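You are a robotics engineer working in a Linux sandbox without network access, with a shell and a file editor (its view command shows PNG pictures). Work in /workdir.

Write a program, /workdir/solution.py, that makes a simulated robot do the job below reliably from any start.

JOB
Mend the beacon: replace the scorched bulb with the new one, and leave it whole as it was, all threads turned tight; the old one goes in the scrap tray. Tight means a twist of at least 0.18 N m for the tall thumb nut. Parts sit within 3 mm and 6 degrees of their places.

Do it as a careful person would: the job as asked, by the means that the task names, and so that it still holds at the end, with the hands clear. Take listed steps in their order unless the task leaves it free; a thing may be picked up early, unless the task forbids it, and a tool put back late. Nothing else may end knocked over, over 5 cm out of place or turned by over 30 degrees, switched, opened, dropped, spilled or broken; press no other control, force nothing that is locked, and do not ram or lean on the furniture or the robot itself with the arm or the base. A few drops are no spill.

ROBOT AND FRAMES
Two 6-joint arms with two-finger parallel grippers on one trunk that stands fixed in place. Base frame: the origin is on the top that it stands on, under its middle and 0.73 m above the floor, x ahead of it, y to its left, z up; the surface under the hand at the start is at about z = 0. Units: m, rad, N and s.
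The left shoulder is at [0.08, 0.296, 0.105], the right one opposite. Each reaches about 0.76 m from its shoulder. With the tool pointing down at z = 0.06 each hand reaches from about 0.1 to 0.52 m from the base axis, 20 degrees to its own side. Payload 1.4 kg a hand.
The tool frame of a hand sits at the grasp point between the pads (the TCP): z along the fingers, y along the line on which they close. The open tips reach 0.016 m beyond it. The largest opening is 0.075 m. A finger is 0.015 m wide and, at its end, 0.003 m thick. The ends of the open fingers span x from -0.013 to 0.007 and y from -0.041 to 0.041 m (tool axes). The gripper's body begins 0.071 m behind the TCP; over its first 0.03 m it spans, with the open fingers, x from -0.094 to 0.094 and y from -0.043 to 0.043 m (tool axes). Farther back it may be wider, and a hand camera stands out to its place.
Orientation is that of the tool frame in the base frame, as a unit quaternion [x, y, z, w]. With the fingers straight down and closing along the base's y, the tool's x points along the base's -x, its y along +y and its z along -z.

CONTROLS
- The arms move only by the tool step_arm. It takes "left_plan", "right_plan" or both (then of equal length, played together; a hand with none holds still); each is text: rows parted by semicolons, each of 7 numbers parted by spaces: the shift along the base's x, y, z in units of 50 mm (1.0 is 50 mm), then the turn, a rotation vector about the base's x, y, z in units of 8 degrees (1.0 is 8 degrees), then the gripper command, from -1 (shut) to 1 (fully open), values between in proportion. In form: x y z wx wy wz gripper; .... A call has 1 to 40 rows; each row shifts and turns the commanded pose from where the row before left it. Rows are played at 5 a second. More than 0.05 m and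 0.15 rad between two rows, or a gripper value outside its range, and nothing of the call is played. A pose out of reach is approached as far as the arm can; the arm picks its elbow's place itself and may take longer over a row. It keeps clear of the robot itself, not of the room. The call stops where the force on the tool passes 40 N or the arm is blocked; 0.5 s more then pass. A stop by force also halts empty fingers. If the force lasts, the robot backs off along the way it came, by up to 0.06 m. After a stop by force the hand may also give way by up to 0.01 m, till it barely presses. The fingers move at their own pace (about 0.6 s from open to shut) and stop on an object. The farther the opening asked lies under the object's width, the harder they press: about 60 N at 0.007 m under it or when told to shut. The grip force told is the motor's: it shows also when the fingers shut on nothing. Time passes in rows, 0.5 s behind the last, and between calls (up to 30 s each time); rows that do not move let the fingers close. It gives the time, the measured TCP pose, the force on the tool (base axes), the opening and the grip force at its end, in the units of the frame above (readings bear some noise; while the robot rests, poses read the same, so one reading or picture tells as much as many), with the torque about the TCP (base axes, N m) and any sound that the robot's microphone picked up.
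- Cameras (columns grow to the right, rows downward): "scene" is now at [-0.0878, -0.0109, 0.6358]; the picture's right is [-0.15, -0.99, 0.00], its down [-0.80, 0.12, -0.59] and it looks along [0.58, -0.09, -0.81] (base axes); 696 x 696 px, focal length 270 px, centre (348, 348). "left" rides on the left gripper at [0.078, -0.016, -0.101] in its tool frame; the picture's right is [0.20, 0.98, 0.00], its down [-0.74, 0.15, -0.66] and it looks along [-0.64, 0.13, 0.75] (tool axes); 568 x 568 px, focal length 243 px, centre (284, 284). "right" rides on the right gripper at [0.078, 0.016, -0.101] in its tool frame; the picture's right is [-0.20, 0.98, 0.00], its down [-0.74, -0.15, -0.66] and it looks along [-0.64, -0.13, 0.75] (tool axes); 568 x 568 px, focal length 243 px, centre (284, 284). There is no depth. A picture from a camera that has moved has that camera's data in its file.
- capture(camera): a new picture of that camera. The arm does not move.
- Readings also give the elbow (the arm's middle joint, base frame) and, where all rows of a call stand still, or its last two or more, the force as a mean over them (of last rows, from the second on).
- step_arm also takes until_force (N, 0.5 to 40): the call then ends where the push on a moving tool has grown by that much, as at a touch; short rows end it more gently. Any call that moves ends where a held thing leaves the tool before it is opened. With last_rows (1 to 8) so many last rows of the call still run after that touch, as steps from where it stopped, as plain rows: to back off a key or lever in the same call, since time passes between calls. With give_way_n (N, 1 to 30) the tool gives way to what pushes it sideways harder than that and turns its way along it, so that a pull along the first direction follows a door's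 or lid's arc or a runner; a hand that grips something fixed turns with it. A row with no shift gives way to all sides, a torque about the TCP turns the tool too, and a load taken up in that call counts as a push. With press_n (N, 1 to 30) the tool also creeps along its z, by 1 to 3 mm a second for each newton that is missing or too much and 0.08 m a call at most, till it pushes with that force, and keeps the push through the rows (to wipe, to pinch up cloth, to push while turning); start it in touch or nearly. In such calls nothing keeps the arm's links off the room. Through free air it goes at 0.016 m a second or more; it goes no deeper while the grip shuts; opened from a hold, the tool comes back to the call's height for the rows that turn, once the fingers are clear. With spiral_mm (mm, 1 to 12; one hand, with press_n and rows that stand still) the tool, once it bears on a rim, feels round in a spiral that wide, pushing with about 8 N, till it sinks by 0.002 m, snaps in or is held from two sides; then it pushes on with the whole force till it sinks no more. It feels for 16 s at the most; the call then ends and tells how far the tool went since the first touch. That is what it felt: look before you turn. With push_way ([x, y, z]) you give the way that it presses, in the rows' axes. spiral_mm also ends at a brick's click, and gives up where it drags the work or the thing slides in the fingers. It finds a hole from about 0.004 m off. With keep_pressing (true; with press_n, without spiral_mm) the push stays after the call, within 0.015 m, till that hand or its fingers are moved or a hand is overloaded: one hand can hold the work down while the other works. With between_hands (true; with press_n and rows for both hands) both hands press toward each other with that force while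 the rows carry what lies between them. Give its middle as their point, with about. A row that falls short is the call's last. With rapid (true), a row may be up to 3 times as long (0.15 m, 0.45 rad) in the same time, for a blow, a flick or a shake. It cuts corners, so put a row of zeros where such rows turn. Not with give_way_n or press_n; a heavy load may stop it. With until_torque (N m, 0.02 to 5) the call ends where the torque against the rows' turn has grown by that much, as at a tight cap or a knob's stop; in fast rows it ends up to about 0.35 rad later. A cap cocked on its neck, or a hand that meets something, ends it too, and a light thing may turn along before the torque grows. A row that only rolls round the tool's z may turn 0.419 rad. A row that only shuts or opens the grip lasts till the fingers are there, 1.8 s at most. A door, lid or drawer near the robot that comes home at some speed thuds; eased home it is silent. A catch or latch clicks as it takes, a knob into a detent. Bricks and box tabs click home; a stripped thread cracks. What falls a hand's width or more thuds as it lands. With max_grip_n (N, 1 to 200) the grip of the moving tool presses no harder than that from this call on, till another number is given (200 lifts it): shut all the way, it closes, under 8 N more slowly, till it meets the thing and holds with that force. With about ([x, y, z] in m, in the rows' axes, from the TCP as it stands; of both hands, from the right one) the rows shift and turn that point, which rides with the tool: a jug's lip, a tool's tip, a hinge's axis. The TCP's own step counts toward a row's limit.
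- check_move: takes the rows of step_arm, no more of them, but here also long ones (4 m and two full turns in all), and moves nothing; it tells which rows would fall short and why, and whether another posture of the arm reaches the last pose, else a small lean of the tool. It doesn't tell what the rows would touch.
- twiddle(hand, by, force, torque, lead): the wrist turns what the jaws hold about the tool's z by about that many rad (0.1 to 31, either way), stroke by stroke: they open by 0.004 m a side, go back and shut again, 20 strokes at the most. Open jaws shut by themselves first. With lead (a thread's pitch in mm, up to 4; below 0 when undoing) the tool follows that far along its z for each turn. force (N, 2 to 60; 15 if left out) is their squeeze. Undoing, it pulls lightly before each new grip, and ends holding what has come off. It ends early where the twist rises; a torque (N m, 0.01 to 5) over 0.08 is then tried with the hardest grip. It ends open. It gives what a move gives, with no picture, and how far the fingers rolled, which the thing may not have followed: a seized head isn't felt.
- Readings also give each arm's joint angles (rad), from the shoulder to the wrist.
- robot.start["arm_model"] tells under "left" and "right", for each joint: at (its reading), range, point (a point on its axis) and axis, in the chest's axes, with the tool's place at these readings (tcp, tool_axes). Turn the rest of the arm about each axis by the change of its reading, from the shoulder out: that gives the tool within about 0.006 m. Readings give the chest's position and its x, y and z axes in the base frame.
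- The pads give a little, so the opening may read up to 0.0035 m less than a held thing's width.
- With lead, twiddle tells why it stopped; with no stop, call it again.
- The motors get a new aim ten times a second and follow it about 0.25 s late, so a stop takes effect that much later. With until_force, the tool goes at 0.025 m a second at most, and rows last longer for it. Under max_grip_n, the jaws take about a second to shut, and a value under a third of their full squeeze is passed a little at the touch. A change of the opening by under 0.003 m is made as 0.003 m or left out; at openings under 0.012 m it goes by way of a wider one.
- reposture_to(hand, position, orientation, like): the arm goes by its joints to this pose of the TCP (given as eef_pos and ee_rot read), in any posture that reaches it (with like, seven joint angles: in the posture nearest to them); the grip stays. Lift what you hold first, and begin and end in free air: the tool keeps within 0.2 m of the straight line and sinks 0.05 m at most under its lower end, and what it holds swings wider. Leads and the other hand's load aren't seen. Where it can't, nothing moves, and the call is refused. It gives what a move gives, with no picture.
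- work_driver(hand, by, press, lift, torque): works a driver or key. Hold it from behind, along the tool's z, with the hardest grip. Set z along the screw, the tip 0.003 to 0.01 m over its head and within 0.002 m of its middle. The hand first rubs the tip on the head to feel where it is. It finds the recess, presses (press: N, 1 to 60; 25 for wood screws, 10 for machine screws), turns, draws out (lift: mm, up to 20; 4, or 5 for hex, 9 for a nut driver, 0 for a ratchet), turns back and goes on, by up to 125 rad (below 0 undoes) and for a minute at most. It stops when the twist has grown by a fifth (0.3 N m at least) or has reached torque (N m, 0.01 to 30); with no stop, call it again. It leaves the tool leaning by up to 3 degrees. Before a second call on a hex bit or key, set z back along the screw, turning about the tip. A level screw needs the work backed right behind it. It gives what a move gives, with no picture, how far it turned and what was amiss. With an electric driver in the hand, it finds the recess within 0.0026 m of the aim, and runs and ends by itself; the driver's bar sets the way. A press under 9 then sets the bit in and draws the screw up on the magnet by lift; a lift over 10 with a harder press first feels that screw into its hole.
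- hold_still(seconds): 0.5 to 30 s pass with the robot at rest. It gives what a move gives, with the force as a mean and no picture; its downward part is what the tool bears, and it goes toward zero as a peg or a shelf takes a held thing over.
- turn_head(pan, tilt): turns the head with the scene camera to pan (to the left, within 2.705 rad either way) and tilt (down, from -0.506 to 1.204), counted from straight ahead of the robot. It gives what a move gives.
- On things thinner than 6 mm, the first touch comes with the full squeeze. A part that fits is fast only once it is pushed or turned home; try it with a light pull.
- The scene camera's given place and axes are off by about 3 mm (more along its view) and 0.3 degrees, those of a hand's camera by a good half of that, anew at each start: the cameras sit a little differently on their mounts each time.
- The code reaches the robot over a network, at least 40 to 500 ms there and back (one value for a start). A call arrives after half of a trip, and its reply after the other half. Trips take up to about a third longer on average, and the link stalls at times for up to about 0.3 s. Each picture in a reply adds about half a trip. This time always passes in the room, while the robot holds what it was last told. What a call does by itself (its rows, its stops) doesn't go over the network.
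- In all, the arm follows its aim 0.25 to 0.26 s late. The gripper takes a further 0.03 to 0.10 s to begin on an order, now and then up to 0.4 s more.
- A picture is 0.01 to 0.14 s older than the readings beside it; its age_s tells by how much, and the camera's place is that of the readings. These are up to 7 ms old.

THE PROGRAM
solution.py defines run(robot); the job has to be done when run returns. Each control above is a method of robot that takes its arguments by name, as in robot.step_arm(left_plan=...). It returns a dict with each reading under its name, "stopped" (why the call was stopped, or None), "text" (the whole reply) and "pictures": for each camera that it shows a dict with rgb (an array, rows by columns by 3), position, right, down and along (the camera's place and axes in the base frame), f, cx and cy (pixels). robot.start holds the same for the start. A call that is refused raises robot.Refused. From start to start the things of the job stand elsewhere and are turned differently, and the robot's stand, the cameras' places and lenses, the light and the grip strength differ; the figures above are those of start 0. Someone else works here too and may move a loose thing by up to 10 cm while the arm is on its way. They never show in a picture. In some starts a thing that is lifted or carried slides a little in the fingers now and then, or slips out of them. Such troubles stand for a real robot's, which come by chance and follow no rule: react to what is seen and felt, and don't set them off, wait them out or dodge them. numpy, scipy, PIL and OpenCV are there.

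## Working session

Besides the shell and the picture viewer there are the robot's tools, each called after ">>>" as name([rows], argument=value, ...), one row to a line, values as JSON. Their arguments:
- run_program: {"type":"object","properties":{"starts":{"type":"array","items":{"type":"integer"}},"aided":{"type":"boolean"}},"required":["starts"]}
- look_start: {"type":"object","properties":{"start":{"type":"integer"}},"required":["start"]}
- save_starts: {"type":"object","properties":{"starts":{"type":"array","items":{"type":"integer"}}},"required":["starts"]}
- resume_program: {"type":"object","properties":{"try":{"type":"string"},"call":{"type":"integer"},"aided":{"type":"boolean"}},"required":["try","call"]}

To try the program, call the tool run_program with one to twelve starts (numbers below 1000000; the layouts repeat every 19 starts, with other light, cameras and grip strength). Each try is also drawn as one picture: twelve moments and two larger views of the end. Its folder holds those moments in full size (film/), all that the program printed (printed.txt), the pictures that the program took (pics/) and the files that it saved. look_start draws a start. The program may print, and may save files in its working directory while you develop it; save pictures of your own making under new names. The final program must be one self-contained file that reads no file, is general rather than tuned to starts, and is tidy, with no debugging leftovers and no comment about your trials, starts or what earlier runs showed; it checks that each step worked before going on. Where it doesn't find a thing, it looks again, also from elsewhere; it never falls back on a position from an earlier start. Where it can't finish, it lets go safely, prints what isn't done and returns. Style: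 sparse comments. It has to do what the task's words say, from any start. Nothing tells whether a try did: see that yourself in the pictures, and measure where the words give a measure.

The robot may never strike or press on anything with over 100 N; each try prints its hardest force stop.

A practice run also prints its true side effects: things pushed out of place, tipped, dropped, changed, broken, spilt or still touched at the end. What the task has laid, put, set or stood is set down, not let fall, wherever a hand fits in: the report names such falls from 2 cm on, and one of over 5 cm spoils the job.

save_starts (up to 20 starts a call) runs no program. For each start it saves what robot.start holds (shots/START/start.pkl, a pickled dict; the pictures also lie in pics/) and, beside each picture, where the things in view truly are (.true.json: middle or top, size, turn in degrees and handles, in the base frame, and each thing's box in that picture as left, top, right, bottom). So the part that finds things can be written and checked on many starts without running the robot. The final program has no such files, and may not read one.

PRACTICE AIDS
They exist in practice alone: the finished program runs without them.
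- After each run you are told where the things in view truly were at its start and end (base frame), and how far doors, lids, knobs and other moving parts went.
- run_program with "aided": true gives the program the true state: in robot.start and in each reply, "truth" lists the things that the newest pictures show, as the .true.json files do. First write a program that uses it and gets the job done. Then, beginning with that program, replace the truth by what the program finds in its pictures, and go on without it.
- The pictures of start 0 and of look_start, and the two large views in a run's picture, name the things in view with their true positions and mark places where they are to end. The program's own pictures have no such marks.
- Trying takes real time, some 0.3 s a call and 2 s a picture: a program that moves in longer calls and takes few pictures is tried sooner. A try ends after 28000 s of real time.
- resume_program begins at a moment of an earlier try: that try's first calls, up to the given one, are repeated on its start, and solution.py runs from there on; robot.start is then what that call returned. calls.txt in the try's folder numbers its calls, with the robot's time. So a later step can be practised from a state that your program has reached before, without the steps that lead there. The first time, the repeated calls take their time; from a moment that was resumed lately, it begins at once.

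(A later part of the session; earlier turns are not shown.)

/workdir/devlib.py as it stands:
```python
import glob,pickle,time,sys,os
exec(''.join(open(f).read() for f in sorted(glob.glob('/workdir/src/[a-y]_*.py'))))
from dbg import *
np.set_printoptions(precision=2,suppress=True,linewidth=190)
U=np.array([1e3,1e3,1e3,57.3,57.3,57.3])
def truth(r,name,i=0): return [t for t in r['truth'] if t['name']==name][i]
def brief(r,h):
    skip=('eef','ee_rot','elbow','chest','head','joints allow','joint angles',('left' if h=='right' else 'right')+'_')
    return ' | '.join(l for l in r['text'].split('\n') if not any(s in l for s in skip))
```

>>> run_program(starts=[8], aided=true)

```text
start 8: the program ran to its end; ended at 60 s after 46 calls; force stops 0; side effects: none; picture: runs/006_start8/film.png
truly, at the start (base frame, m): red lens middle [0.24, 0.01, 0.055], turned -90.0 degrees; wire guard middle [0.24, 0.01, 0.067], turned -90.0 degrees; new bulb middle [0.331, 0.21, 0.01], turned -94.0 degrees; tall thumb nut middle [0.24, 0.074, 0.049], turned -90.0 degrees; tall thumb nut middle [0.24, -0.054, 0.049], turned -90.0 degrees; scrap tray inside top [0.35, -0.19, 0.004], turned -90.0 degrees; standby battery middle [0.34, 0.405, 0.029], turned -90.0 degrees; scrap tray middle [0.35, -0.19, 0.013], turned -90.0 degrees; standby battery middle [0.34, 0.465, 0.029], turned -90.0 degrees; red clamp bar middle [0.225, 0.425, 0.005], turned -90.0 degrees; clear fuse cover middle [0.135, 0.43, 0.015], turned -90.0 degrees; leaflet middle [0.529, 0.01, 0.133], turned -90.0 degrees; brass thumb nut middle [0.135, 0.53, 0.009], turned 90.0 degrees; brass thumb nut middle [0.135, 0.59, 0.009], turned 90.0 degrees; leaflet middle [0.529, 0.7, 0.133],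 turned -90.0 degrees
truly, at the end (base frame, m): red lens middle [0.24, 0.01, 0.055], turned -90.0 degrees; wire guard middle [0.24, 0.01, 0.067], turned -90.0 degrees; new bulb middle [0.331, 0.21, 0.01], turned -94.0 degrees; tall thumb nut middle [0.24, 0.074, 0.049], turned -90.0 degrees; tall thumb nut middle [0.24, -0.054, 0.049], turned -90.0 degrees; scrap tray middle [0.35, -0.19, 0.013], turned -90.0 degrees; standby battery middle [0.34, 0.405, 0.029], turned -90.0 degrees; standby battery middle [0.34, 0.465, 0.029], turned -90.0 degrees; red clamp bar middle [0.225, 0.425, 0.005], turned -90.0 degrees; clear fuse cover middle [0.135, 0.43, 0.015], turned -90.0 degrees; leaflet middle [0.529, 0.01, 0.133], turned -90.0 degrees; brass thumb nut middle [0.135, 0.53, 0.009], turned 90.0 degrees; brass thumb nut middle [0.135, 0.59, 0.009], turned 90.0 degrees; leaflet middle [0.529, 0.7, 0.133], turned -90.0 degrees
as the tool got 36.9
t: 36.9 | right_contact_force: [-0.6, -0.8, 0.1] | right_ft_torque: [-0.01, 0.01, 0.0] | right_gripper_width: 0.0301 | right_gripper_force: 0.1 | stopped in row 4 (right hand): the force on the tool changed by as much as was asked; the commanded pose now lies on the row's line, as far along as the tool got
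[  0.   0. -40.   0.   0.   0.] [-1.   -0.2  -5.3  -0.03  0.58  0.11] [ 0.1  0.7 -0.7] [ 0.02 -0.02 -0.02] None 38.0
[  0.   0. -30.   0.   0.   0.] [-1.5  -0.4   3.2  -0.25  0.53  0.22] [-0.5 -0.4 -3.3] [ 0.07 -0.05 -0.01] None 39.0
until
[  0.   0. -70.   0.   0.   0.] [  0.     0.2  -24.4    0.08   0.14   0.11] [-0.8 -0.6  0.4] [0.03 0.   0.  ] stopped in row 33 (right hand): the force on the tool changed by as much as was asked; the commanded pose now lies on the row's line, as far along as the tool got 46.3
[  0.   0. -70.   0.   0.   0.] [  0.     0.3  -24.4    0.08   0.14   0.11] [-0.2  0.2 -0.7] [ 0.03 -0.04  0.  ] None 47.4
[  0.   0. -60.   0.   0.   0.] [ -1.8   -1.4  -16.8   -0.25   0.53   0.11] [-1.3  0.9 -1.3] [ 0.   -0.02 -0.04] None 48.4
press
[  0.   0. -60.   0.   0.   0.] [ -0.8    0.   -24.6    0.11   0.03   0.22] [0.9 0.4 6.9] [ 0.03  0.02 -0.05] None 51.0
t: 51.0 | right_contact_force: [0.9, 0.4, 6.9] | right_mean force: [0.23, 0.6, 4.87] | right_ft_torque: [0.03, 0.02, -0.05] | right_gripper_width: 0.0301 | right_gripper_force: 0.0
[  0.   0. -60.   0.   0.   0.] [ -0.8    0.   -24.6    0.11   0.03   0.22] [1.1 0.7 7.1] [ 0.07  0.03 -0.01] None 52.1
[  0.   0. -40.   0.   0.   0.] [ -3.4   -2.1  -15.9   -0.31   0.75   0.22] [-0.1  0.7 -1.6] [0.02 0.   0.  ] None 53.1
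roll
[  0.   0. -40.   0.   0.   2.] [ -1.4   -1.4  -14.4   -0.34   0.39   1.56] [-0.1 -0.8 -0.9] [ 0.02 -0.01 -0.02] None 54.1
[  0.   0. -40.   0.   0.   4.] [ -1.6   -1.5  -14.3   -0.45   0.35   3.81] [ 0.1  0.  -0.4] [0.01 0.   0.01] None 55.1
[  0.   0. -40.   0.   0.   6.] [ -1.    -1.8  -13.5   -0.54   0.21   5.84] [ 0.7  0.4 -1. ] [ 0.01  0.02 -0.02] None 56.2
[  0.   0. -40.   0.   0.   4.] [ -1.6   -1.5  -13.3   -0.48   0.46   4.39] [-0.6 -1.4  0.1] [ 0.01 -0.02  0.03] None 57.2
[  0.   0. -40.   0.   0.   2.] [ -1.4   -0.8  -13.4   -0.42   0.24   2.72] [-0.3  0.1 -2.4] [ 0.03 -0.02  0.01] None 58.2
[  0.   0. -40.   0.   0.   0.] [ -1.5   -1.1  -13.3   -0.45   0.36   0.83] [-1.3 -0.6 -0.6] [ 0.01 -0.01  0.01] None 59.3
[  0.   0. -40.   0.   0.  -2.] [ -0.7   -1.1  -13.3   -0.44   0.36  -1.2 ] [-0.4 -0.6  0.6] [0.03 0.   0.02] None 60.3
```

```bash
cd /workdir; head -22 runs/006_start8/printed.txt
```

```text
[1. 0. 0. 0. 0. 0.] [ 0.5  -0.2  -0.8  -0.14  0.08 -0.  ] [-0.7 -0.3  0.6] [ 0.03  0.06 -0.07] None 6.5
[2. 0. 0. 0. 0. 0.] [ 0.5  -0.2  -0.8  -0.14  0.08 -0.  ] [-1.1 -0.6  0.6] [ 0.01  0.03 -0.01] None 7.6
[3. 0. 0. 0. 0. 0.] [ 0.5  -0.4  -1.7  -0.28  0.17 -0.  ] [ 0.2 -0.3  0. ] [-0.01  0.03 -0.05] None 8.6
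[4. 0. 0. 0. 0. 0.] [ 1.5  -0.5  -1.4  -0.28  0.17  0.11] [-3.4 -0.9 -1.4] [ 0.02  0.   -0.04] None 9.6
[5. 0. 0. 0. 0. 0.] [ 2.7  -0.1  -1.5  -0.28  0.17  0.11] [-2.3 -0.3  0.1] [ 0.03  0.02 -0.04] None 10.7
[4. 0. 0. 0. 0. 0.] [ 2.6   0.1  -1.5  -0.28  0.17  0.22] [-1.7 -0.4 -0.6] [ 0.04  0.01 -0.01] None 11.7
[3. 0. 0. 0. 0. 0.] [ 2.4   0.4  -1.5  -0.28  0.16  0.36] [0.1 1.4 0.3] [ 0.02  0.03 -0.02] None 12.7
[2. 0. 0. 0. 0. 0.] [ 2.3   0.2  -1.9  -0.28  0.17  0.22] [ 0.3  0.3 -0.7] [ 0.04  0.02 -0.02] None 13.8
[1. 0. 0. 0. 0. 0.] [ 1.4   0.   -1.9  -0.28  0.16  0.36] [0.6 0.4 0.9] [0.06 0.   0.02] None 14.8
[0. 0. 0. 0. 0. 0.] [ 1.1  -0.6  -1.7  -0.28  0.17  0.22] [-2.5 -0.7  0. ] [-0.02  0.05 -0.03] None 15.8

[0. 1. 0. 0. 0. 0.] [-0.2   0.5  -1.9  -0.28  0.16  0.36] [ 1.2 -0.7  1. ] [0.   0.04 0.03] None 16.9
[0. 2. 0. 0. 0. 0.] [-0.1   0.4  -1.9  -0.28  0.16  0.36] [ 0.7 -0.3 -0.5] [-0.02  0.    0.01] None 17.9
[0. 3. 0. 0. 0. 0.] [-0.3   1.6  -2.   -0.25  0.05  0.36] [ 0.7 -0.9  0.2] [ 0.01 -0.01  0.06] None 18.9
[0. 4. 0. 0. 0. 0.] [-0.9   2.7  -1.9  -0.28  0.16  0.36] [-0.4 -1.9 -0.6] [ 0.04 -0.02  0.01] None 20.0
[0. 3. 0. 0. 0. 0.] [-0.7   2.5  -1.9  -0.28  0.17  0.22] [ 0.8 -0.4  0.6] [0.   0.01 0.02] None 21.0
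[0. 2. 0. 0. 0. 0.] [-0.7   2.3  -2.   -0.28  0.17  0.11] [-0.8  0.1  0.3] [-0.02  0.01  0.01] None 22.0
[0. 1. 0. 0. 0. 0.] [-0.5   1.9  -2.1  -0.28  0.17  0.11] [ 0.7 -0.1  0.1] [0.01 0.03 0.02] None 23.1
[0. 0. 0. 0. 0. 0.] [-0.1   1.5  -1.9  -0.28  0.17  0.11] [1.2 1.7 0.4] [ 0.02  0.01 -0.03] None 24.1

[  0.   0. -20.   0.   0.   0.] [ -0.8    0.5  -20.7   -0.11  -0.03   0.11] [-0.3  0.3  1. ] [0.   0.05 0.01] None 25.7
[  0.   0. -25.   0.   0.   0.] [ -0.3    0.8  -24.6   -0.11  -0.03   0.22] [0.5 0.9 2.9] [ 0.03 -0.05 -0.01] None 26.8
```

```bash
cd /workdir; ls; wc -l src/*.py devlib.py dbg.py; cat src/a_geom.py src/b_parts.py
```

```text
Ms.pkl
__pycache__
ba0.py
cal0.py
cal2.pkl
dbg.py
dev.py
devlib.py
fing.py
fit0.py
kin.py
mont.py
pics
runs
shots
solution.py
src
start0
t_cal.py
tips.py
v
  156 src/a_geom.py
   16 src/b_parts.py
  166 src/c_vision.py
  142 src/d_arm.py
   91 src/e_rig.py
    9 devlib.py
   19 dbg.py
  599 total
"""Mend the beacon: take it apart, swap the bulb, and build it up again."""
import cv2
import numpy as np
from scipy.ndimage import map_coordinates
from scipy.spatial import ConvexHull
from scipy.spatial.transform import Rotation

inv = np.linalg.inv
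norm = np.linalg.norm
HANDS = ('left', 'right')
UP = np.array([0.0, 0.0, 1.0])
FULL = 0.075


class Trouble(Exception):
    """A step did not work."""


# ---------------------------------------------------------------- poses

def spin(v):
    a = float(np.sqrt(v[0] ** 2 + v[1] ** 2 + v[2] ** 2))
    if a < 1e-12:
        return np.eye(3)
    K = np.array([[0, -v[2], v[1]], [v[2], 0, -v[0]], [-v[1], v[0], 0]]) / a
    return np.eye(3) + np.sin(a) * K + (1 - np.cos(a)) * K @ K


def rotvec(R):
    return cv2.Rodrigues(np.ascontiguousarray(R[:3, :3]))[0].ravel() if np.trace(R[:3, :3]) < 2.9 else _small(R)


def _small(R):
    v = np.array([R[2, 1] - R[1, 2], R[0, 2] - R[2, 0], R[1, 0] - R[0, 1]]) / 2
    s = norm(v)
    return v * np.arcsin(s) / s if s > 1e-12 else v


def pose(p=(0, 0, 0), R=np.eye(3)):
    T = np.eye(4)
    T[:3, :3], T[:3, 3] = R, p
    return T


def flat(x, y, yaw=0.0, z=0.0):
    return pose((x, y, z), spin((0, 0, yaw)))


def exp6(x):
    return pose(x[:3], spin(x[3:]))


def log6(T):
    return np.r_[T[:3, 3], rotvec(T)]


def gap(A, B):
    """Shift and turn, in the world's axes, that lead from pose A to pose B."""
    return np.r_[B[:3, 3] - A[:3, 3], rotvec(B[:3, :3] @ A[:3, :3].T)]


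def shifted(T, d):
    d = np.r_[d, np.zeros(6 - len(d))]
    return pose(T[:3, 3] + d[:3], spin(d[3:]) @ T[:3, :3])


def raised(T, dz):
    return shifted(T, (0, 0, dz))


def carry(T, P):
    return np.asarray(P) @ T[:3, :3].T + T[:3, 3]


def unit(v):
    return np.asarray(v, float) / max(norm(v), 1e-12)


def square(R):
    u, _, v = np.linalg.svd(R)
    return u @ v


def heading(v):
    return float(np.arctan2(v[1], v[0]))


def wrap(a, period=2 * np.pi):
    return (a + period / 2) % period - period / 2


def lean(T):
    return float(np.arccos(np.clip(T[2, 2], -1, 1)))


def facing(yaw, tilt=0.0):
    """Tool axes: fingers down, leaning by tilt toward the heading yaw, in which the camera looks."""
    return spin((0, 0, yaw)) @ spin((0, -tilt, 0)) @ np.diag([-1.0, 1.0, -1.0])


# ---------------------------------------------------------------- shapes

class Solid:
    """A convex piece; kind says how its outline shows (None: it only hides others)."""

    def __init__(self, points, kind=None):
        self.V, self.kind = np.array(points, float), kind
        self.planes = np.unique(np.round(ConvexHull(self.V).equations, 7), axis=0)
        self.middle = (self.V.min(0) + self.V.max(0)) / 2
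        self.radius = norm(self.V - self.middle, axis=1).max()

    def hides(self, eye, P, slack):
        D = P - eye
        length = norm(D, axis=1)
        near = norm(np.cross(D, self.middle - eye), axis=1) < self.radius * length
        out = np.zeros(len(P), bool)
        if near.any():
            den = D[near] @ self.planes[:, :3].T
            t = -(self.planes[:, :3] @ eye + self.planes[:, 3]) / np.where(np.abs(den) < 1e-12, 1e-12, den)
            t0, t1 = np.where(den < 0, t, -9).max(1), np.where(den >= 0, t, 9).min(1)
            out[near] = (t0 < t1) & (t1 > 0) & (t0 < 1 - slack / length[near])
        return out

    def distance(self, P):
        return (P @ self.planes[:, :3].T + self.planes[:, 3]).max(-1)


def drum(r, z0, z1, x=0.0, edge=0.0, n=32):
    rings = [(r, z0)]
    rings += [(r - edge * (1 - np.cos(b)), z1 - edge * (1 - np.sin(b)))
              for b in np.linspace(0, np.pi / 2, 4 if edge else 1)]
    return np.array([(x + q * np.cos(a), q * np.sin(a), z) for q, z in rings for a in np.arange(n) * 2 * np.pi / n])


def block(hx, hy, z0, z1, edge=0.0, x=0.0):
    arc = np.linspace(0, np.pi / 2, 4 if edge else 1)
    d = np.array([(np.cos(a) * np.cos(b), np.sin(a) * np.cos(b), np.sin(b)) for a in arc for b in arc])
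    half = np.array([hx, hy, (z1 - z0) / 2]) - edge
    corners = [np.array([i, j, k]) * (half + edge * d) for i in (-1, 1) for j in (-1, 1) for k in (-1, 1)]
    return np.vstack(corners) + (x, 0, (z0 + z1) / 2)


def rod(a, b, r):
    a, b = np.array(a, float), np.array(b, float)
    u = unit(np.cross(b - a, (0.3, 0.5, 0.8)))
    v = np.cross(unit(b - a), u)
    return np.array([p + r * (u * np.cos(t) + v * np.sin(t)) for p in (a, b) for t in np.arange(10) * np.pi / 5])


def fingers(width, kind='dark'):
    levels = [(0.0162, 0.005, -0.0073, 0.00255), (-0.012, 0.0058, -0.0289, 0.007), (-0.062, 0.006, -0.0492, 0.0278)]
    return [Solid([(x, side * (width / 2 + 0.0004 + y), z) for z, near, far, thick in pair
                   for x, y in ((near, 0), (far, 0), (near, thick), (far, 0.3 * thick))], kind)
            for side in (-1, 1) for pair in zip(levels, levels[1:])]


STUD = 0.064
WIRES = [(0.029 * np.cos(a), 0.029 * np.sin(a)) for a in np.radians([45, 135, 225, 315])]
BASE = [Solid(block(0.083, 0.043, -0.01, 0.028, 0.0048), 'warm'), Solid(block(0.1044, 0.0118, 0, 0.002), 'any')]
NUT = [Solid(drum(0.0128, 0.0156, 0.028), 'dark'), Solid(drum(0.0062, 0, 0.0156), 'warm'),
       Solid(drum(0.003, 0.028, 0.0284, n=16), 'dark')]
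GUARD = ([Solid(drum(0.009, 0.056, 0.0708, edge=0.001), 'any'), Solid(drum(0.031, 0, 0.003), 'any'),
          Solid(block(0.074, 0.0099, 0, 0.003), 'any')]
         + [Solid(rod((x, y, 0.003), (x, y, 0.056), 0.0015)) for x, y in WIRES]
         + [Solid(rod((0, 0, 0.058), (x, y, 0.058), 0.0015)) for x, y in WIRES])
LENS = [Solid(drum(0.023, 0.004, 0.0545, edge=0.0055), 'red'), Solid(drum(0.029, 0, 0.004), 'red')]


def moved(shape, T):
    return [Solid(carry(T, s.V), s.kind) for s in shape]
```

```bash
cd /workdir; cat src/c_vision.py src/d_arm.py
```

```text
# ---------------------------------------------------------------- outlines in pictures

class View:
    """A picture, the camera's pose, and what of the robot's own hand blocks the sight."""

    def __init__(self, picture, T=None):
        self.rgb, self.f = picture['rgb'], picture['f']
        self.c = np.array([picture['cx'], picture['cy']]) - 0.5
        self.given = pose(picture['position'], square(np.array([picture[k] for k in ('right', 'down', 'along')]).T))
        self.T = self.given if T is None else T
        self.own, self.last_row = [], self.rgb.shape[0] - 5
        rgb = self.rgb.astype(np.float32)
        tone = np.log(cv2.GaussianBlur(rgb, (0, 0), 1.0) + 12)
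        self.F = np.dstack([cv2.GaussianBlur(rgb.mean(2), (0, 0), 0.7),
                            tone[..., 0] - tone[..., 2], tone[..., 0] - tone[..., 1]])
        self._slopes = {}

    def flatten(self, Pc):
        return self.c + self.f * Pc[..., :2] / np.maximum(Pc[..., 2:], 1e-3)

    def pixel(self, P):
        return self.flatten(carry(inv(self.T), P))

    def ground(self, uv, z=0.0):
        uv = np.asarray(uv, float)
        d = np.concatenate([(uv - self.c) / self.f, np.ones(uv.shape[:-1] + (1,))], -1) @ self.T[:3, :3].T
        return self.T[:3, 3] + d * (z - self.T[2, 3]) / np.minimum(d[..., 2:], -1e-3)

    def inside(self, uv):
        return (uv > 4).all(-1) & (uv[..., 0] < self.rgb.shape[1] - 5) & (uv[..., 1] < self.last_row)

    def read(self, uv):
        at = [uv[..., 1], uv[..., 0]]
        return np.stack([map_coordinates(self.F[..., k], at, order=1, mode='nearest') for k in range(3)], -1)

    def slopes(self, blur):
        if blur not in self._slopes:
            G = cv2.GaussianBlur(self.F, (0, 0), blur)
            g = np.stack([cv2.Sobel(G, -1, 1, 0), cv2.Sobel(G, -1, 0, 1)], -1) * (0.5 + blur) / 4
            g[..., 0, :] /= G[..., :1] + 25
            self._slopes[blur] = g
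        return self._slopes[blur]

    def blockers(self):
        return [(s, self.T @ T) for s, T in self.own]


KINDS = ('dark', 'warm', 'red', 'light', 'any')


def strength(kind, g):
    """How well a step g (inside minus outside: lightness, warmth, redness) suits an outline of that kind."""
    light, warm, red = g[..., 0], g[..., 1], g[..., 2]
    return np.choose(kind, [-light, 0.7 * np.abs(light) + 2.5 * warm, 0.6 * red, light, norm(g, axis=-1)])


def outline(view, shape, T, others=(), step=2.5, hide=True):
    """Visible outline of a shape: points in its own frame, outward normals in the picture, kinds, pieces."""
    M = inv(view.T) @ T
    found = []
    for i, s in enumerate(shape):
        Pc = carry(M, s.V)
        if s.kind is None or Pc[:, 2].min() < 0.005:
            continue
        uv = view.flatten(Pc)
        a = cv2.convexHull(uv.astype(np.float32), returnPoints=False).ravel()
        b = np.roll(a, -1)
        side = norm(uv[b] - uv[a], axis=1) + 1e-9
        ends = np.r_[0, np.cumsum(side)]
        at = np.arange(step / 2, min(ends[-1], 4000), step)
        k = np.searchsorted(ends, at) - 1
        a, b, t = a[k], b[k], (at - ends[k]) / side[k]
        t = (t * Pc[a, 2] / (t * Pc[a, 2] + (1 - t) * Pc[b, 2]))[:, None]
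        n = (uv[b] - uv[a])[:, ::-1] * (1, -1) / side[k, None]
        n *= np.sign(((uv[a] - uv.mean(0)) * n).sum(1))[:, None]
        found.append((s.V[a] * (1 - t) + s.V[b] * t, n, np.full(len(k), KINDS.index(s.kind)), np.full(len(k), i)))
    if not found:
        return np.zeros((0, 3)), np.zeros((0, 2)), np.zeros(0, int), np.zeros(0, int)
    P, n, kind, piece = (np.concatenate(x) for x in zip(*found))
    Pc = carry(M, P)
    ok = carry(T, P)[:, 2] > -0.001
    if hide:
        ok &= view.inside(view.flatten(Pc))
        others = list(others) + view.blockers()
    pixel = np.c_[n, np.zeros(len(n))] * Pc[:, 2:] / view.f @ M[:3, :3]
    for i, (s, S) in enumerate([(s, T) for s in shape] + list(others)):
        eye, to_solid = carry(inv(S), view.T[:3, 3]), inv(S) @ T
        for off, slack in ((0, 3e-4), (2.2, 2e-3), (-2.2, 2e-3)):
            w = np.flatnonzero(ok & (piece != i))
            ok[w] = ~s.hides(eye, carry(to_solid, P[w] + off * pixel[w]), slack)
    return P[ok], n[ok], kind[ok], piece[ok]


def nearest_edges(view, uv, n, kind, reach):
    s = np.arange(-reach - 1.5, reach + 1.51, 0.5)
    F = view.read(uv[:, None] + s[None, :, None] * n[:, None])
    g = F[:, :-4] - F[:, 4:]
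    g[..., 0] /= F[..., 0].mean(1, keepdims=True) + 25
    s, score = s[2:-2], strength(kind[:, None], g)
    peak = (score[:, 1:-1] >= score[:, :-2]) & (score[:, 1:-1] >= score[:, 2:])
    k = np.argmax(np.clip(score[:, 1:-1], 0, None) * np.exp(-0.75 * (s[1:-1] / reach) ** 2) * peak, 1) + 1
    i = np.arange(len(k))
    a, b, c = score[i, k - 1], score[i, k], score[i, k + 1]
    d = s[k] + 0.5 * np.clip(0.5 * (a - c) / np.minimum(a - 2 * b + c, -1e-9), -1, 1)
    return d, np.clip((b - 0.03) / 0.1, 0, 1) * peak[i, k - 1]


class Fit:
    """Pose of a shape that lays its outline on the edges in some views, given a prior (mean T0, covariance S)."""

    def __init__(self, views, shape, T0, S, others=(), start=None, reaches=(6, 4, 3, 2, 2)):
        self.T, self.views = T0 if start is None else start, views
        prior = inv(S)
        for reach in reaches:
            self.marks = []
            for v in views:
                P, n, kind, piece = outline(v, shape, self.T, others)
                uv = v.pixel(carry(self.T, P))
                d, w = nearest_edges(v, uv, n, kind, reach)
                self.marks.append([P, n, uv + d[:, None] * n, w, d, piece])
            for _ in range(5):
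                self.info, pull = np.zeros((6, 6)), np.zeros(6)
                for v, m in zip(views, self.marks):
                    P, n, target, w = m[:4]
                    M = inv(v.T) @ self.T
                    Pc = carry(M, P)
                    m[4] = r = ((target - v.flatten(Pc)) * n).sum(1)
                    g = v.f / Pc[:, 2:] * np.c_[n, -(n * Pc[:, :2]).sum(1) / Pc[:, 2]] @ M[:3, :3]
                    J, W = np.c_[g, np.cross(P, g)], 2 * w / (1 + (r / (0.3 * reach)) ** 2) ** 2
                    self.info += J.T @ (J * W[:, None])
                    pull += J.T @ (W * r)
                off = log6(inv(T0) @ self.T)
                self.T = self.T @ exp6(np.linalg.solve(self.info + prior, pull - prior @ off))
        self.off = log6(inv(T0) @ self.T)
        self.cov = inv(self.info + prior)
        self.good = np.concatenate([(m[3] > 0.2) & (np.abs(m[4]) < 0.9) for m in self.marks])
        self.piece = np.concatenate([m[5] for m in self.marks])
        self.count = int(self.good.sum())
        self.share = self.count / max(len(self.good), 12)


def scores(view, P, n, kind, blur, cap=0.2):
    """Mean edge support of outline points P (hypotheses by points by 3, world) with picture normals n."""
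    uv = view.pixel(P)
    seen = view.inside(uv)
    ij = np.clip(np.round(uv).astype(int), 0, view.rgb.shape[0] - 1)
    g = -(view.slopes(blur)[ij[..., 1], ij[..., 0]] * n[..., None, :]).sum(-1)
    return (np.clip(strength(kind, g), -cap, cap) * seen).sum(-1) / max(len(kind), 1) / cap


def slide(view, shape, T, span, others=()):
    """Best start for a fit among small swings of the camera, up to span pixels."""
    P, n, kind, _ = outline(view, shape, T, others, step=4, hide=False)
    Pc = carry(inv(view.T) @ T, P)
    grid = np.arange(-span, span + 0.1, 2) / view.f
    rolls = np.radians([-5, -2.5, 0, 2.5, 5]) if span > 12 else [0]
    turns = np.array([spin((a, b, c)) for a in grid for b in grid for c in rolls])
    s = np.concatenate([scores(view, carry(view.T, Pc @ R.transpose(0, 2, 1)), n, kind, 1.3)
                        for R in np.array_split(turns, 1 + len(turns) // 500)])
    return view.T @ pose(R=turns[s.argmax()]) @ inv(view.T) @ T


def spread(*sigmas):
    return np.diag(np.square(sigmas))


# ---------------------------------------------------------------- the arms

class Chain:
    """Kinematics of one arm from the robot's own model."""

    def __init__(self, start, hand):
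        m, used = start['arm_model'][hand], [0, 1, 3, 4, 5, 6]
        chest = pose(start['chest position'], square(np.array(start['chest axes']).T))
        self.at, self.range = np.array(m['at'])[used], np.array(m['range'])[used]
        self.points = carry(chest, np.array(m['point'])[used])
        self.axes = np.array([unit(a) for a in np.array(m['axis'])[used]]) @ chest[:3, :3].T
        self.tool = chest @ pose(m['tcp'], square(np.array(m['tool_axes']).T))
        self.foot = self.points[0, :2]

    def forward(self, q):
        R, t = np.eye(3), np.zeros(3)
        axes, points = np.zeros((6, 3)), np.zeros((6, 3))
        for i in range(6):
            axes[i], points[i] = R @ self.axes[i], R @ self.points[i] + t
            R = R @ spin(self.axes[i] * (q[i] - self.at[i]))
            t = points[i] - R @ self.points[i]
        T = pose(t, R) @ self.tool
        return T, np.vstack([np.cross(axes, T[:3, 3] - points).T, axes.T]), points

    def solve(self, T, q=None):
        if q is None:
            d = T[:2, 3] - self.foot
            turn = wrap(heading(d) - heading(self.tool[:2, 3] - self.foot))
            roll = wrap(heading(np.cross(T[:3, 1], UP)) - heading(d))
            q = np.array([self.at[0] + turn * self.axes[0, 2], 0.2, 1.7, 1.0, 1.57, roll * np.sign(self.axes[5, 2])])
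        q = np.array(q, float)
        for _ in range(25):
            now, J, _ = self.forward(q)
            e = gap(now, T)
            if np.abs(e).max() < 2e-5:
                return q
            d = np.linalg.solve(J.T @ J + 1e-5 * np.eye(6), J.T @ e)
            q += d * min(1, 0.5 / np.abs(d).max())
        return None

    def margin(self, q):
        return -1.0 if q is None else float(min((q - self.range[:, 0]).min(), (self.range[:, 1] - q).min()))

    def load(self, q):
        """Rough gravity torques on the joints."""
        T, J, p = self.forward(q)
        masses = [((p[1] + p[2]) / 2, 12, 2), ((p[2] + p[3]) / 2, 9, 3), (p[4], 4, 4), ((p[5] + T[:3, 3]) / 2, 8, 6)]
        torque = np.zeros(6)
        for at, weight, joints in masses:
            torque[:joints] += (np.cross(at - p, (0, 0, -weight)) * J[3:].T).sum(1)[:joints]
        return torque


MOUNT = {'left': pose((0.0775, -0.0159, -0.1007), spin(np.radians([-34.33, -27.95, 74.72]))),
         'right': pose((0.0774, 0.0162, -0.10145), spin(np.radians([-29.47, -36.25, 96.83])))}
PLAY = np.radians([0.1, 0.1, 0.1, 0.15, 0.15, 0.2])


class Calibration:
    """Kalman filter over the beacon's place, each arm's joint offsets and sag, and the cameras' mounts."""
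    FIRST = {'left': 3, 'right': 19, 'scene': 35}

    def __init__(self, start):
        self.chain = {h: Chain(start, h) for h in HANDS}
        arm = np.r_[np.radians([1.0, 1.0, 1.0, 2.0, 2.5, 3.5]), 0.001, 0.001, 0.004, 0.004, [0.0012] * 3, [0.002] * 3]
        self.P = np.diag(np.r_[0.02, 0.02, 0.15, arm, arm, [0.003] * 3, [0.005] * 3] ** 2)
        self.x = np.zeros(len(self.P))

    def beacon(self, x=None):
        return flat(*(self.x if x is None else x)[:3])

    def bend(self, hand, q, x=None):
        a = (self.x if x is None else x)[self.FIRST[hand]:]
        return a[:6] + np.r_[0, a[6:10], 0] * self.chain[hand].load(q)

    def mount(self, hand, x=None):
        a = (self.x if x is None else x)[self.FIRST[hand]:]
        return MOUNT[hand] @ exp6(a[10:16])

    def tool(self, hand, q, x=None):
        return self.chain[hand].forward(q + self.bend(hand, q, x))[0]

    def joints(self, hand, T, near=None):
        """Joint readings at which the tool truly is at T."""
        q = self.chain[hand].solve(T, None if near is None else near + self.bend(hand, near))
        return None if q is None else q - self.bend(hand, q - self.x[self.FIRST[hand]:][:6])

    def camera(self, view, x=None):
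        x = self.x if x is None else x
        if view.name == 'scene':
            return view.given @ exp6(x[self.FIRST['scene']:])
        return self.tool(view.name, view.q, x) @ self.mount(view.name, x)

    def expect(self, seen):
        """Jacobian of the pose seen(x), as a small move in its own frame, with respect to the state."""
        back = inv(seen(self.x))
        return np.array([log6(back @ seen(self.x + d)) / 1e-5 for d in 1e-5 * np.eye(len(self.x))]).T

    def learn(self, G, S, fit):
        PG = self.P @ G.T
        self.x = self.x + PG @ np.linalg.solve(S, fit.off)
        self.P = self.P - PG @ fit.info @ inv(np.eye(6) + S @ fit.info) @ PG.T
        self.P = (self.P + self.P.T) / 2

    def see_fingers(self, view, width):
        own, view.own = view.own, []
        T = view.T @ inv(self.mount(view.name))
        G = self.expect(lambda x: inv(self.mount(view.name, x)))
        S = G @ self.P @ G.T + spread(1e-4, 1e-4, 1e-4, 5e-4, 5e-4, 5e-4)
        shape = fingers(width)
        fit = Fit([view], shape, T, S, reaches=(7, 5, 3, 2, 2))
        view.own = own
        if fit.count > 90:
            self.learn(G, S, fit)
        return fit

    def see_beacon(self, view, shape, others=()):
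        """Fit the beacon in a view; a good fit teaches the filter and sets the view's pose."""
        B = self.beacon()
        view.T = self.camera(view)
        G = self.expect(lambda x: inv(self.camera(view, x)) @ self.beacon(x))
        S = G @ self.P @ G.T + spread(2e-4, 2e-4, 2e-4, 1e-3, 1e-3, 1e-3)
        if view.name != 'scene':
            T, J, _ = self.chain[view.name].forward(view.q)
            J = np.vstack([J[:3] + np.cross(J[3:].T, B[:3, 3] - T[:3, 3]).T, J[3:]])
            J = np.kron(np.eye(2), B[:3, :3].T) @ J * PLAY
            S = S + J @ J.T
        doubt = np.sqrt(np.trace(S[:3, :3])) * view.f / norm(view.T[:3, 3] - B[:3, 3])
        if doubt > 2.5:
            start = slide(view, shape, B, min(40, 2 * int(1.5 * doubt + 2)))
            fit = Fit([view], shape, B, S, others, start, (6, 5, 4, 3, 2, 2))
        else:
            fit = Fit([view], shape, B, S, others, None, (4, 3, 2, 2))
        fit.ok = fit.count > 45 and fit.share > 0.45 and fit.off @ np.linalg.solve(S, fit.off) < 50
        if fit.ok:
            seen = inv(view.T) @ fit.T
            self.learn(G, S, fit)
            view.T = self.beacon() @ inv(seen)
            fit.T = self.beacon()
        return fit
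```

```bash
cd /workdir; cat src/e_rig.py devlib.py dbg.py solution.py; sed -n 20,60p runs/006_start8/printed.txt | cut -c1-260
```

```text
class Rig:
    """The robot, moved and read in true poses."""

    def __init__(self, robot):
        self.robot, self.now = robot, dict(robot.start)
        self.cal = Calibration(robot.start)
        self.chain = self.cal.chain
        self.grip = {h: 1.0 for h in HANDS}
        self.nudge = {h: np.zeros(6) for h in HANDS}

    def call(self, name, **args):
        reply = getattr(self.robot, name)(**args)
        self.now.update(reply)
        return reply

    def reading(self, hand):
        return pose(self.now[hand + '_eef_pos'], Rotation.from_quat(self.now[hand + '_ee_rot']).as_matrix())

    def q(self, hand):
        told = np.array(self.now[hand + '_joint angles'])[[0, 1, 3, 4, 5, 6]]
        q = self.chain[hand].solve(self.reading(hand), told)
        return told if q is None or np.abs(q - told).max() > 0.03 else q

    def tool(self, hand):
        return shifted(self.cal.tool(hand, self.q(hand)), self.nudge[hand])

    def joints(self, hand, T, near=None):
        return self.cal.joints(hand, shifted(T, -self.nudge[hand]), near)

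    def width(self, hand):
        return self.now[hand + '_gripper_width']

    def force(self, hand):
        return np.array(self.now[hand + '_contact_force'])

    def look(self, name):
        view = View(self.call('capture', camera=name)['pictures'][name])
        view.name = name
        if name != 'scene':
            view.q, view.last_row = self.q(name), 372
            view.own = [(s, inv(self.cal.mount(name))) for s in fingers(self.width(name))]
        view.T = self.cal.camera(view) if name == 'scene' else self.tool(name) @ self.cal.mount(name)
        return view

    def play(self, hand, steps, **options):
        rows = ['%.4f %.4f %.4f %.4f %.4f %.4f %.4f' % (*(d[:3] / 0.05), *(d[3:] / np.radians(8)), self.grip[hand])
                for d in steps]
        for i in range(0, len(rows), 40):
            reply = self.call('step_arm', **{hand + '_plan': ';'.join(rows[i:i + 40])}, **options)
            if reply['stopped']:
                break
        return reply

    def follow(self, hand, qs, speed=0.025, rest=1, **options):
        """Go through these joint readings, from where the arm is."""
        chain, steps = self.chain[hand], []
        q0, last = self.q(hand), self.reading(hand)
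        for q1 in qs:
            d = gap(chain.forward(q0)[0], chain.forward(q1)[0])
            n = 1 + int(max(norm(d[:3]) / speed, norm(d[3:]) / 0.11, np.abs(q1 - q0).max() / 0.13))
            for k in range(1, n + 1):
                T = chain.forward(q0 + (q1 - q0) * k / n)[0]
                steps.append(gap(last, T))
                last = T
            q0 = q1
        return self.play(hand, steps + [np.zeros(6)] * rest, **options)

    def line(self, hand, T, start=None, q=None):
        """Joint readings along the straight line to T, or None if it leaves the arm's reach."""
        start, q = (self.tool(hand), self.q(hand)) if start is None else (start, q)
        d, qs = gap(start, T), []
        n = 1 + int(max(norm(d[:3]) / 0.02, norm(d[3:]) / 0.15))
        for k in range(1, n + 1):
            q = self.joints(hand, shifted(start, d * k / n), q)
            if self.chain[hand].margin(q) < 0:
                return None
            qs.append(q)
        return qs

    def straight(self, hand, T, **options):
        qs = self.line(hand, T)
        if qs is None:
            raise Trouble('the %s hand cannot reach %s' % (hand, np.round(T[:3, 3], 3)))
        return self.follow(hand, qs, **options)

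    def jaws(self, hand, width, force=None):
        self.grip[hand] = float(np.clip(2 * width / FULL - 1, -1, 1))
        self.play(hand, [np.zeros(6)] * 2, **({} if force is None else {'max_grip_n': force}))
        return self.width(hand)


import glob,pickle,time,sys,os
exec(''.join(open(f).read() for f in sorted(glob.glob('/workdir/src/[a-y]_*.py'))))
from dbg import *
np.set_printoptions(precision=2,suppress=True,linewidth=190)
U=np.array([1e3,1e3,1e3,57.3,57.3,57.3])
def truth(r,name,i=0): return [t for t in r['truth'] if t['name']==name][i]
def brief(r,h):
    skip=('eef','ee_rot','elbow','chest','head','joints allow','joint angles',('left' if h=='right' else 'right')+'_')
    return ' | '.join(l for l in r['text'].split('\n') if not any(s in l for s in skip))
import cv2,numpy as np
def drawfit(fits,vi=0,k=4,pad=15):
    fits=fits if isinstance(fits,list) else [fits]
    v=fits[0].views[vi];ms=[f.marks[vi] for f in fits]
    uv=np.vstack([m[2]-m[4][:,None]*m[1] for m in ms]);w=np.concatenate([m[3] for m in ms]);r=np.concatenate([m[4] for m in ms])
    if len(uv)==0: return v.rgb[::-1,::-1]
    lo=np.maximum(uv.min(0).astype(int)-pad,0);hi=uv.max(0).astype(int)+pad
    im=cv2.resize(v.rgb[lo[1]:hi[1],lo[0]:hi[0]],None,fx=k,fy=k,interpolation=cv2.INTER_CUBIC)
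    for u,ww,rr in zip(uv,w,r):
        cv2.circle(im,tuple(((u-lo+.5)*k).astype(int)),1,(0,255,0) if ww>0.2 and abs(rr)<0.9 else (0,80,255),-1)
    return im if getattr(v,'name','')=='scene' else im[::-1,::-1]
def tile(ims,out='v/m.png',cols=3,size=500,names=None):
    cols=min(cols,len(ims))
    W=np.zeros((size*((len(ims)+cols-1)//cols),size*cols,3),np.uint8)
    for i,im in enumerate(ims):
        f=size/max(im.shape[:2]);im=cv2.resize(np.ascontiguousarray(im),None,fx=f,fy=f,interpolation=cv2.INTER_AREA if f<1 else cv2.INTER_CUBIC)[:size,:size].copy()
        if names: cv2.putText(im,str(names[i]),(3,14),0,0.5,(255,255,0))
        W[i//cols*size:i//cols*size+im.shape[0],i%cols*size:i%cols*size+im.shape[1]]=im
    cv2.imwrite(out,W[...,::-1])
import sys; sys.path.insert(0,'/workdir')
from devlib import *
def run(robot):
    g=Rig(robot);h='right';T=pose((.25,-.17,.04),facing(.5))
    g.follow(h,[g.joints(h,raised(T,.08))]);g.jaws(h,.03);g.straight(h,T)
    T0=g.reading(h);cmd=np.zeros(6)
    def st(d,n=1,rest=1,**k):
        nonlocal cmd
        d=np.r_[d,np.zeros(6-len(d))]/U;cmd=cmd+d
        r=g.play(h,[d/n]*n+[np.zeros(6)]*rest,**k);print(cmd*U,gap(T0,g.reading(h))*U,g.force(h),np.array(r[h+'_ft_torque']),r['stopped'],r['t'])
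    for d in [1]*5+[-1]*5: st([d,0,0])
    print()
    for d in [1]*4+[-1]*4: st([0,d,0])
    print()
    st([0,0,-20],4)
    for i in range(5):st([0,0,-5])
    st([0,0,0],1,5);st([0,0,25],3);st([0,0,20],3)
    print('until');st([0,0,-40],20,0,until_force=3);print(brief(g.now,h));st([0,0,0]);st([0,0,10])
    print('until');st([0,0,-40],40,0,until_force=6);st([0,0,0]);st([0,0,10])
    print('press');st([0,0,0],10,0,press_n=5);print(brief(g.now,h));st([0,0,0]);st([0,0,20])
    print('roll')
    for d in (2,2,2,-2,-2,-2,-2):st([0,0,0,0,0,d])

[  0.   0. -20.   0.   0.   0.] [ -0.8    0.5  -20.7   -0.11  -0.03   0.11] [-0.3  0.3  1. ] [0.   0.05 0.01] None 25.7
[  0.   0. -25.   0.   0.   0.] [ -0.3    0.8  -24.6   -0.11  -0.03   0.22] [0.5 0.9 2.9] [ 0.03 -0.05 -0.01] None 26.8
[  0.   0. -30.   0.   0.   0.] [ -0.3    0.9  -24.8   -0.11  -0.03   0.22] [1.3 0.6 6.6] [0.  0.1 0. ] None 27.8
[  0.   0. -35.   0.   0.   0.] [ -0.3    0.9  -24.9   -0.11  -0.03   0.22] [ 2.2  1.7 10.2] [ 0.07  0.11 -0.03] None 28.8
[  0.   0. -40.   0.   0.   0.] [ -0.4    1.2  -25.    -0.11  -0.03   0.22] [ 1.5  2.2 15.1] [ 0.21  0.08 -0.04] None 29.8
[  0.   0. -45.   0.   0.   0.] [ -0.4    1.2  -25.2    0.08   0.14   0.22] [ 1.5  0.8 19.3] [ 0.19  0.19 -0.02] None 30.9
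[  0.   0. -45.   0.   0.   0.] [ -0.4    1.2  -25.2    0.08   0.14   0.22] [ 1.4  1.2 19.3] [ 0.15  0.18 -0.03] None 32.7
[  0.   0. -20.   0.   0.   0.] [ -2.4   -1.   -23.7   -0.17   0.67   0.11] [ 0.2  0.6 -3.9] [ 0.08 -0.01 -0.01] None 34.1
[0. 0. 0. 0. 0. 0.] [-1.9   0.2  -4.4  -0.2   0.78  0.36] [-2.4 -2.1 -2.9] [ 0.06 -0.01  0.01] None 35.6
until
[  0.   0. -40.   0.   0.   0.] [-1.2   0.3  -5.4  -0.03  0.58  0.11] [-0.6 -0.8  0.1] [-0.01  0.01  0.  ] stopped in row 4 (right hand): the force on the tool changed by as much as was asked; the commanded pose now lies on the row's line, as far along as the 
t: 36.9 | right_contact_force: [-0.6, -0.8, 0.1] | right_ft_torque: [-0.01, 0.01, 0.0] | right_gripper_width: 0.0301 | right_gripper_force: 0.1 | stopped in row 4 (right hand): the force on the tool changed by as much as was asked; the commanded pose now lies 
[  0.   0. -40.   0.   0.   0.] [-1.   -0.2  -5.3  -0.03  0.58  0.11] [ 0.1  0.7 -0.7] [ 0.02 -0.02 -0.02] None 38.0
[  0.   0. -30.   0.   0.   0.] [-1.5  -0.4   3.2  -0.25  0.53  0.22] [-0.5 -0.4 -3.3] [ 0.07 -0.05 -0.01] None 39.0
until
[  0.   0. -70.   0.   0.   0.] [  0.     0.2  -24.4    0.08   0.14   0.11] [-0.8 -0.6  0.4] [0.03 0.   0.  ] stopped in row 33 (right hand): the force on the tool changed by as much as was asked; the commanded pose now lies on the row's line, as far along as 
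[  0.   0. -70.   0.   0.   0.] [  0.     0.3  -24.4    0.08   0.14   0.11] [-0.2  0.2 -0.7] [ 0.03 -0.04  0.  ] None 47.4
[  0.   0. -60.   0.   0.   0.] [ -1.8   -1.4  -16.8   -0.25   0.53   0.11] [-1.3  0.9 -1.3] [ 0.   -0.02 -0.04] None 48.4
press
[  0.   0. -60.   0.   0.   0.] [ -0.8    0.   -24.6    0.11   0.03   0.22] [0.9 0.4 6.9] [ 0.03  0.02 -0.05] None 51.0
t: 51.0 | right_contact_force: [0.9, 0.4, 6.9] | right_mean force: [0.23, 0.6, 4.87] | right_ft_torque: [0.03, 0.02, -0.05] | right_gripper_width: 0.0301 | right_gripper_force: 0.0
[  0.   0. -60.   0.   0.   0.] [ -0.8    0.   -24.6    0.11   0.03   0.22] [1.1 0.7 7.1] [ 0.07  0.03 -0.01] None 52.1
[  0.   0. -40.   0.   0.   0.] [ -3.4   -2.1  -15.9   -0.31   0.75   0.22] [-0.1  0.7 -1.6] [0.02 0.   0.  ] None 53.1
roll
[  0.   0. -40.   0.   0.   2.] [ -1.4   -1.4  -14.4   -0.34   0.39   1.56] [-0.1 -0.8 -0.9] [ 0.02 -0.01 -0.02] None 54.1
[  0.   0. -40.   0.   0.   4.] [ -1.6   -1.5  -14.3   -0.45   0.35   3.81] [ 0.1  0.  -0.4] [0.01 0.   0.01] None 55.1
[  0.   0. -40.   0.   0.   6.] [ -1.    -1.8  -13.5   -0.54   0.21   5.84] [ 0.7  0.4 -1. ] [ 0.01  0.02 -0.02] None 56.2
[  0.   0. -40.   0.   0.   4.] [ -1.6   -1.5  -13.3   -0.48   0.46   4.39] [-0.6 -1.4  0.1] [ 0.01 -0.02  0.03] None 57.2
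[  0.   0. -40.   0.   0.   2.] [ -1.4   -0.8  -13.4   -0.42   0.24   2.72] [-0.3  0.1 -2.4] [ 0.03 -0.02  0.01] None 58.2
[  0.   0. -40.   0.   0.   0.] [ -1.5   -1.1  -13.3   -0.45   0.36   0.83] [-1.3 -0.6 -0.6] [ 0.01 -0.01  0.01] None 59.3
[  0.   0. -40.   0.   0.  -2.] [ -0.7   -1.1  -13.3   -0.44   0.36  -1.2 ] [-0.4 -0.6  0.6] [0.03 0.   0.02] None 60.3
```

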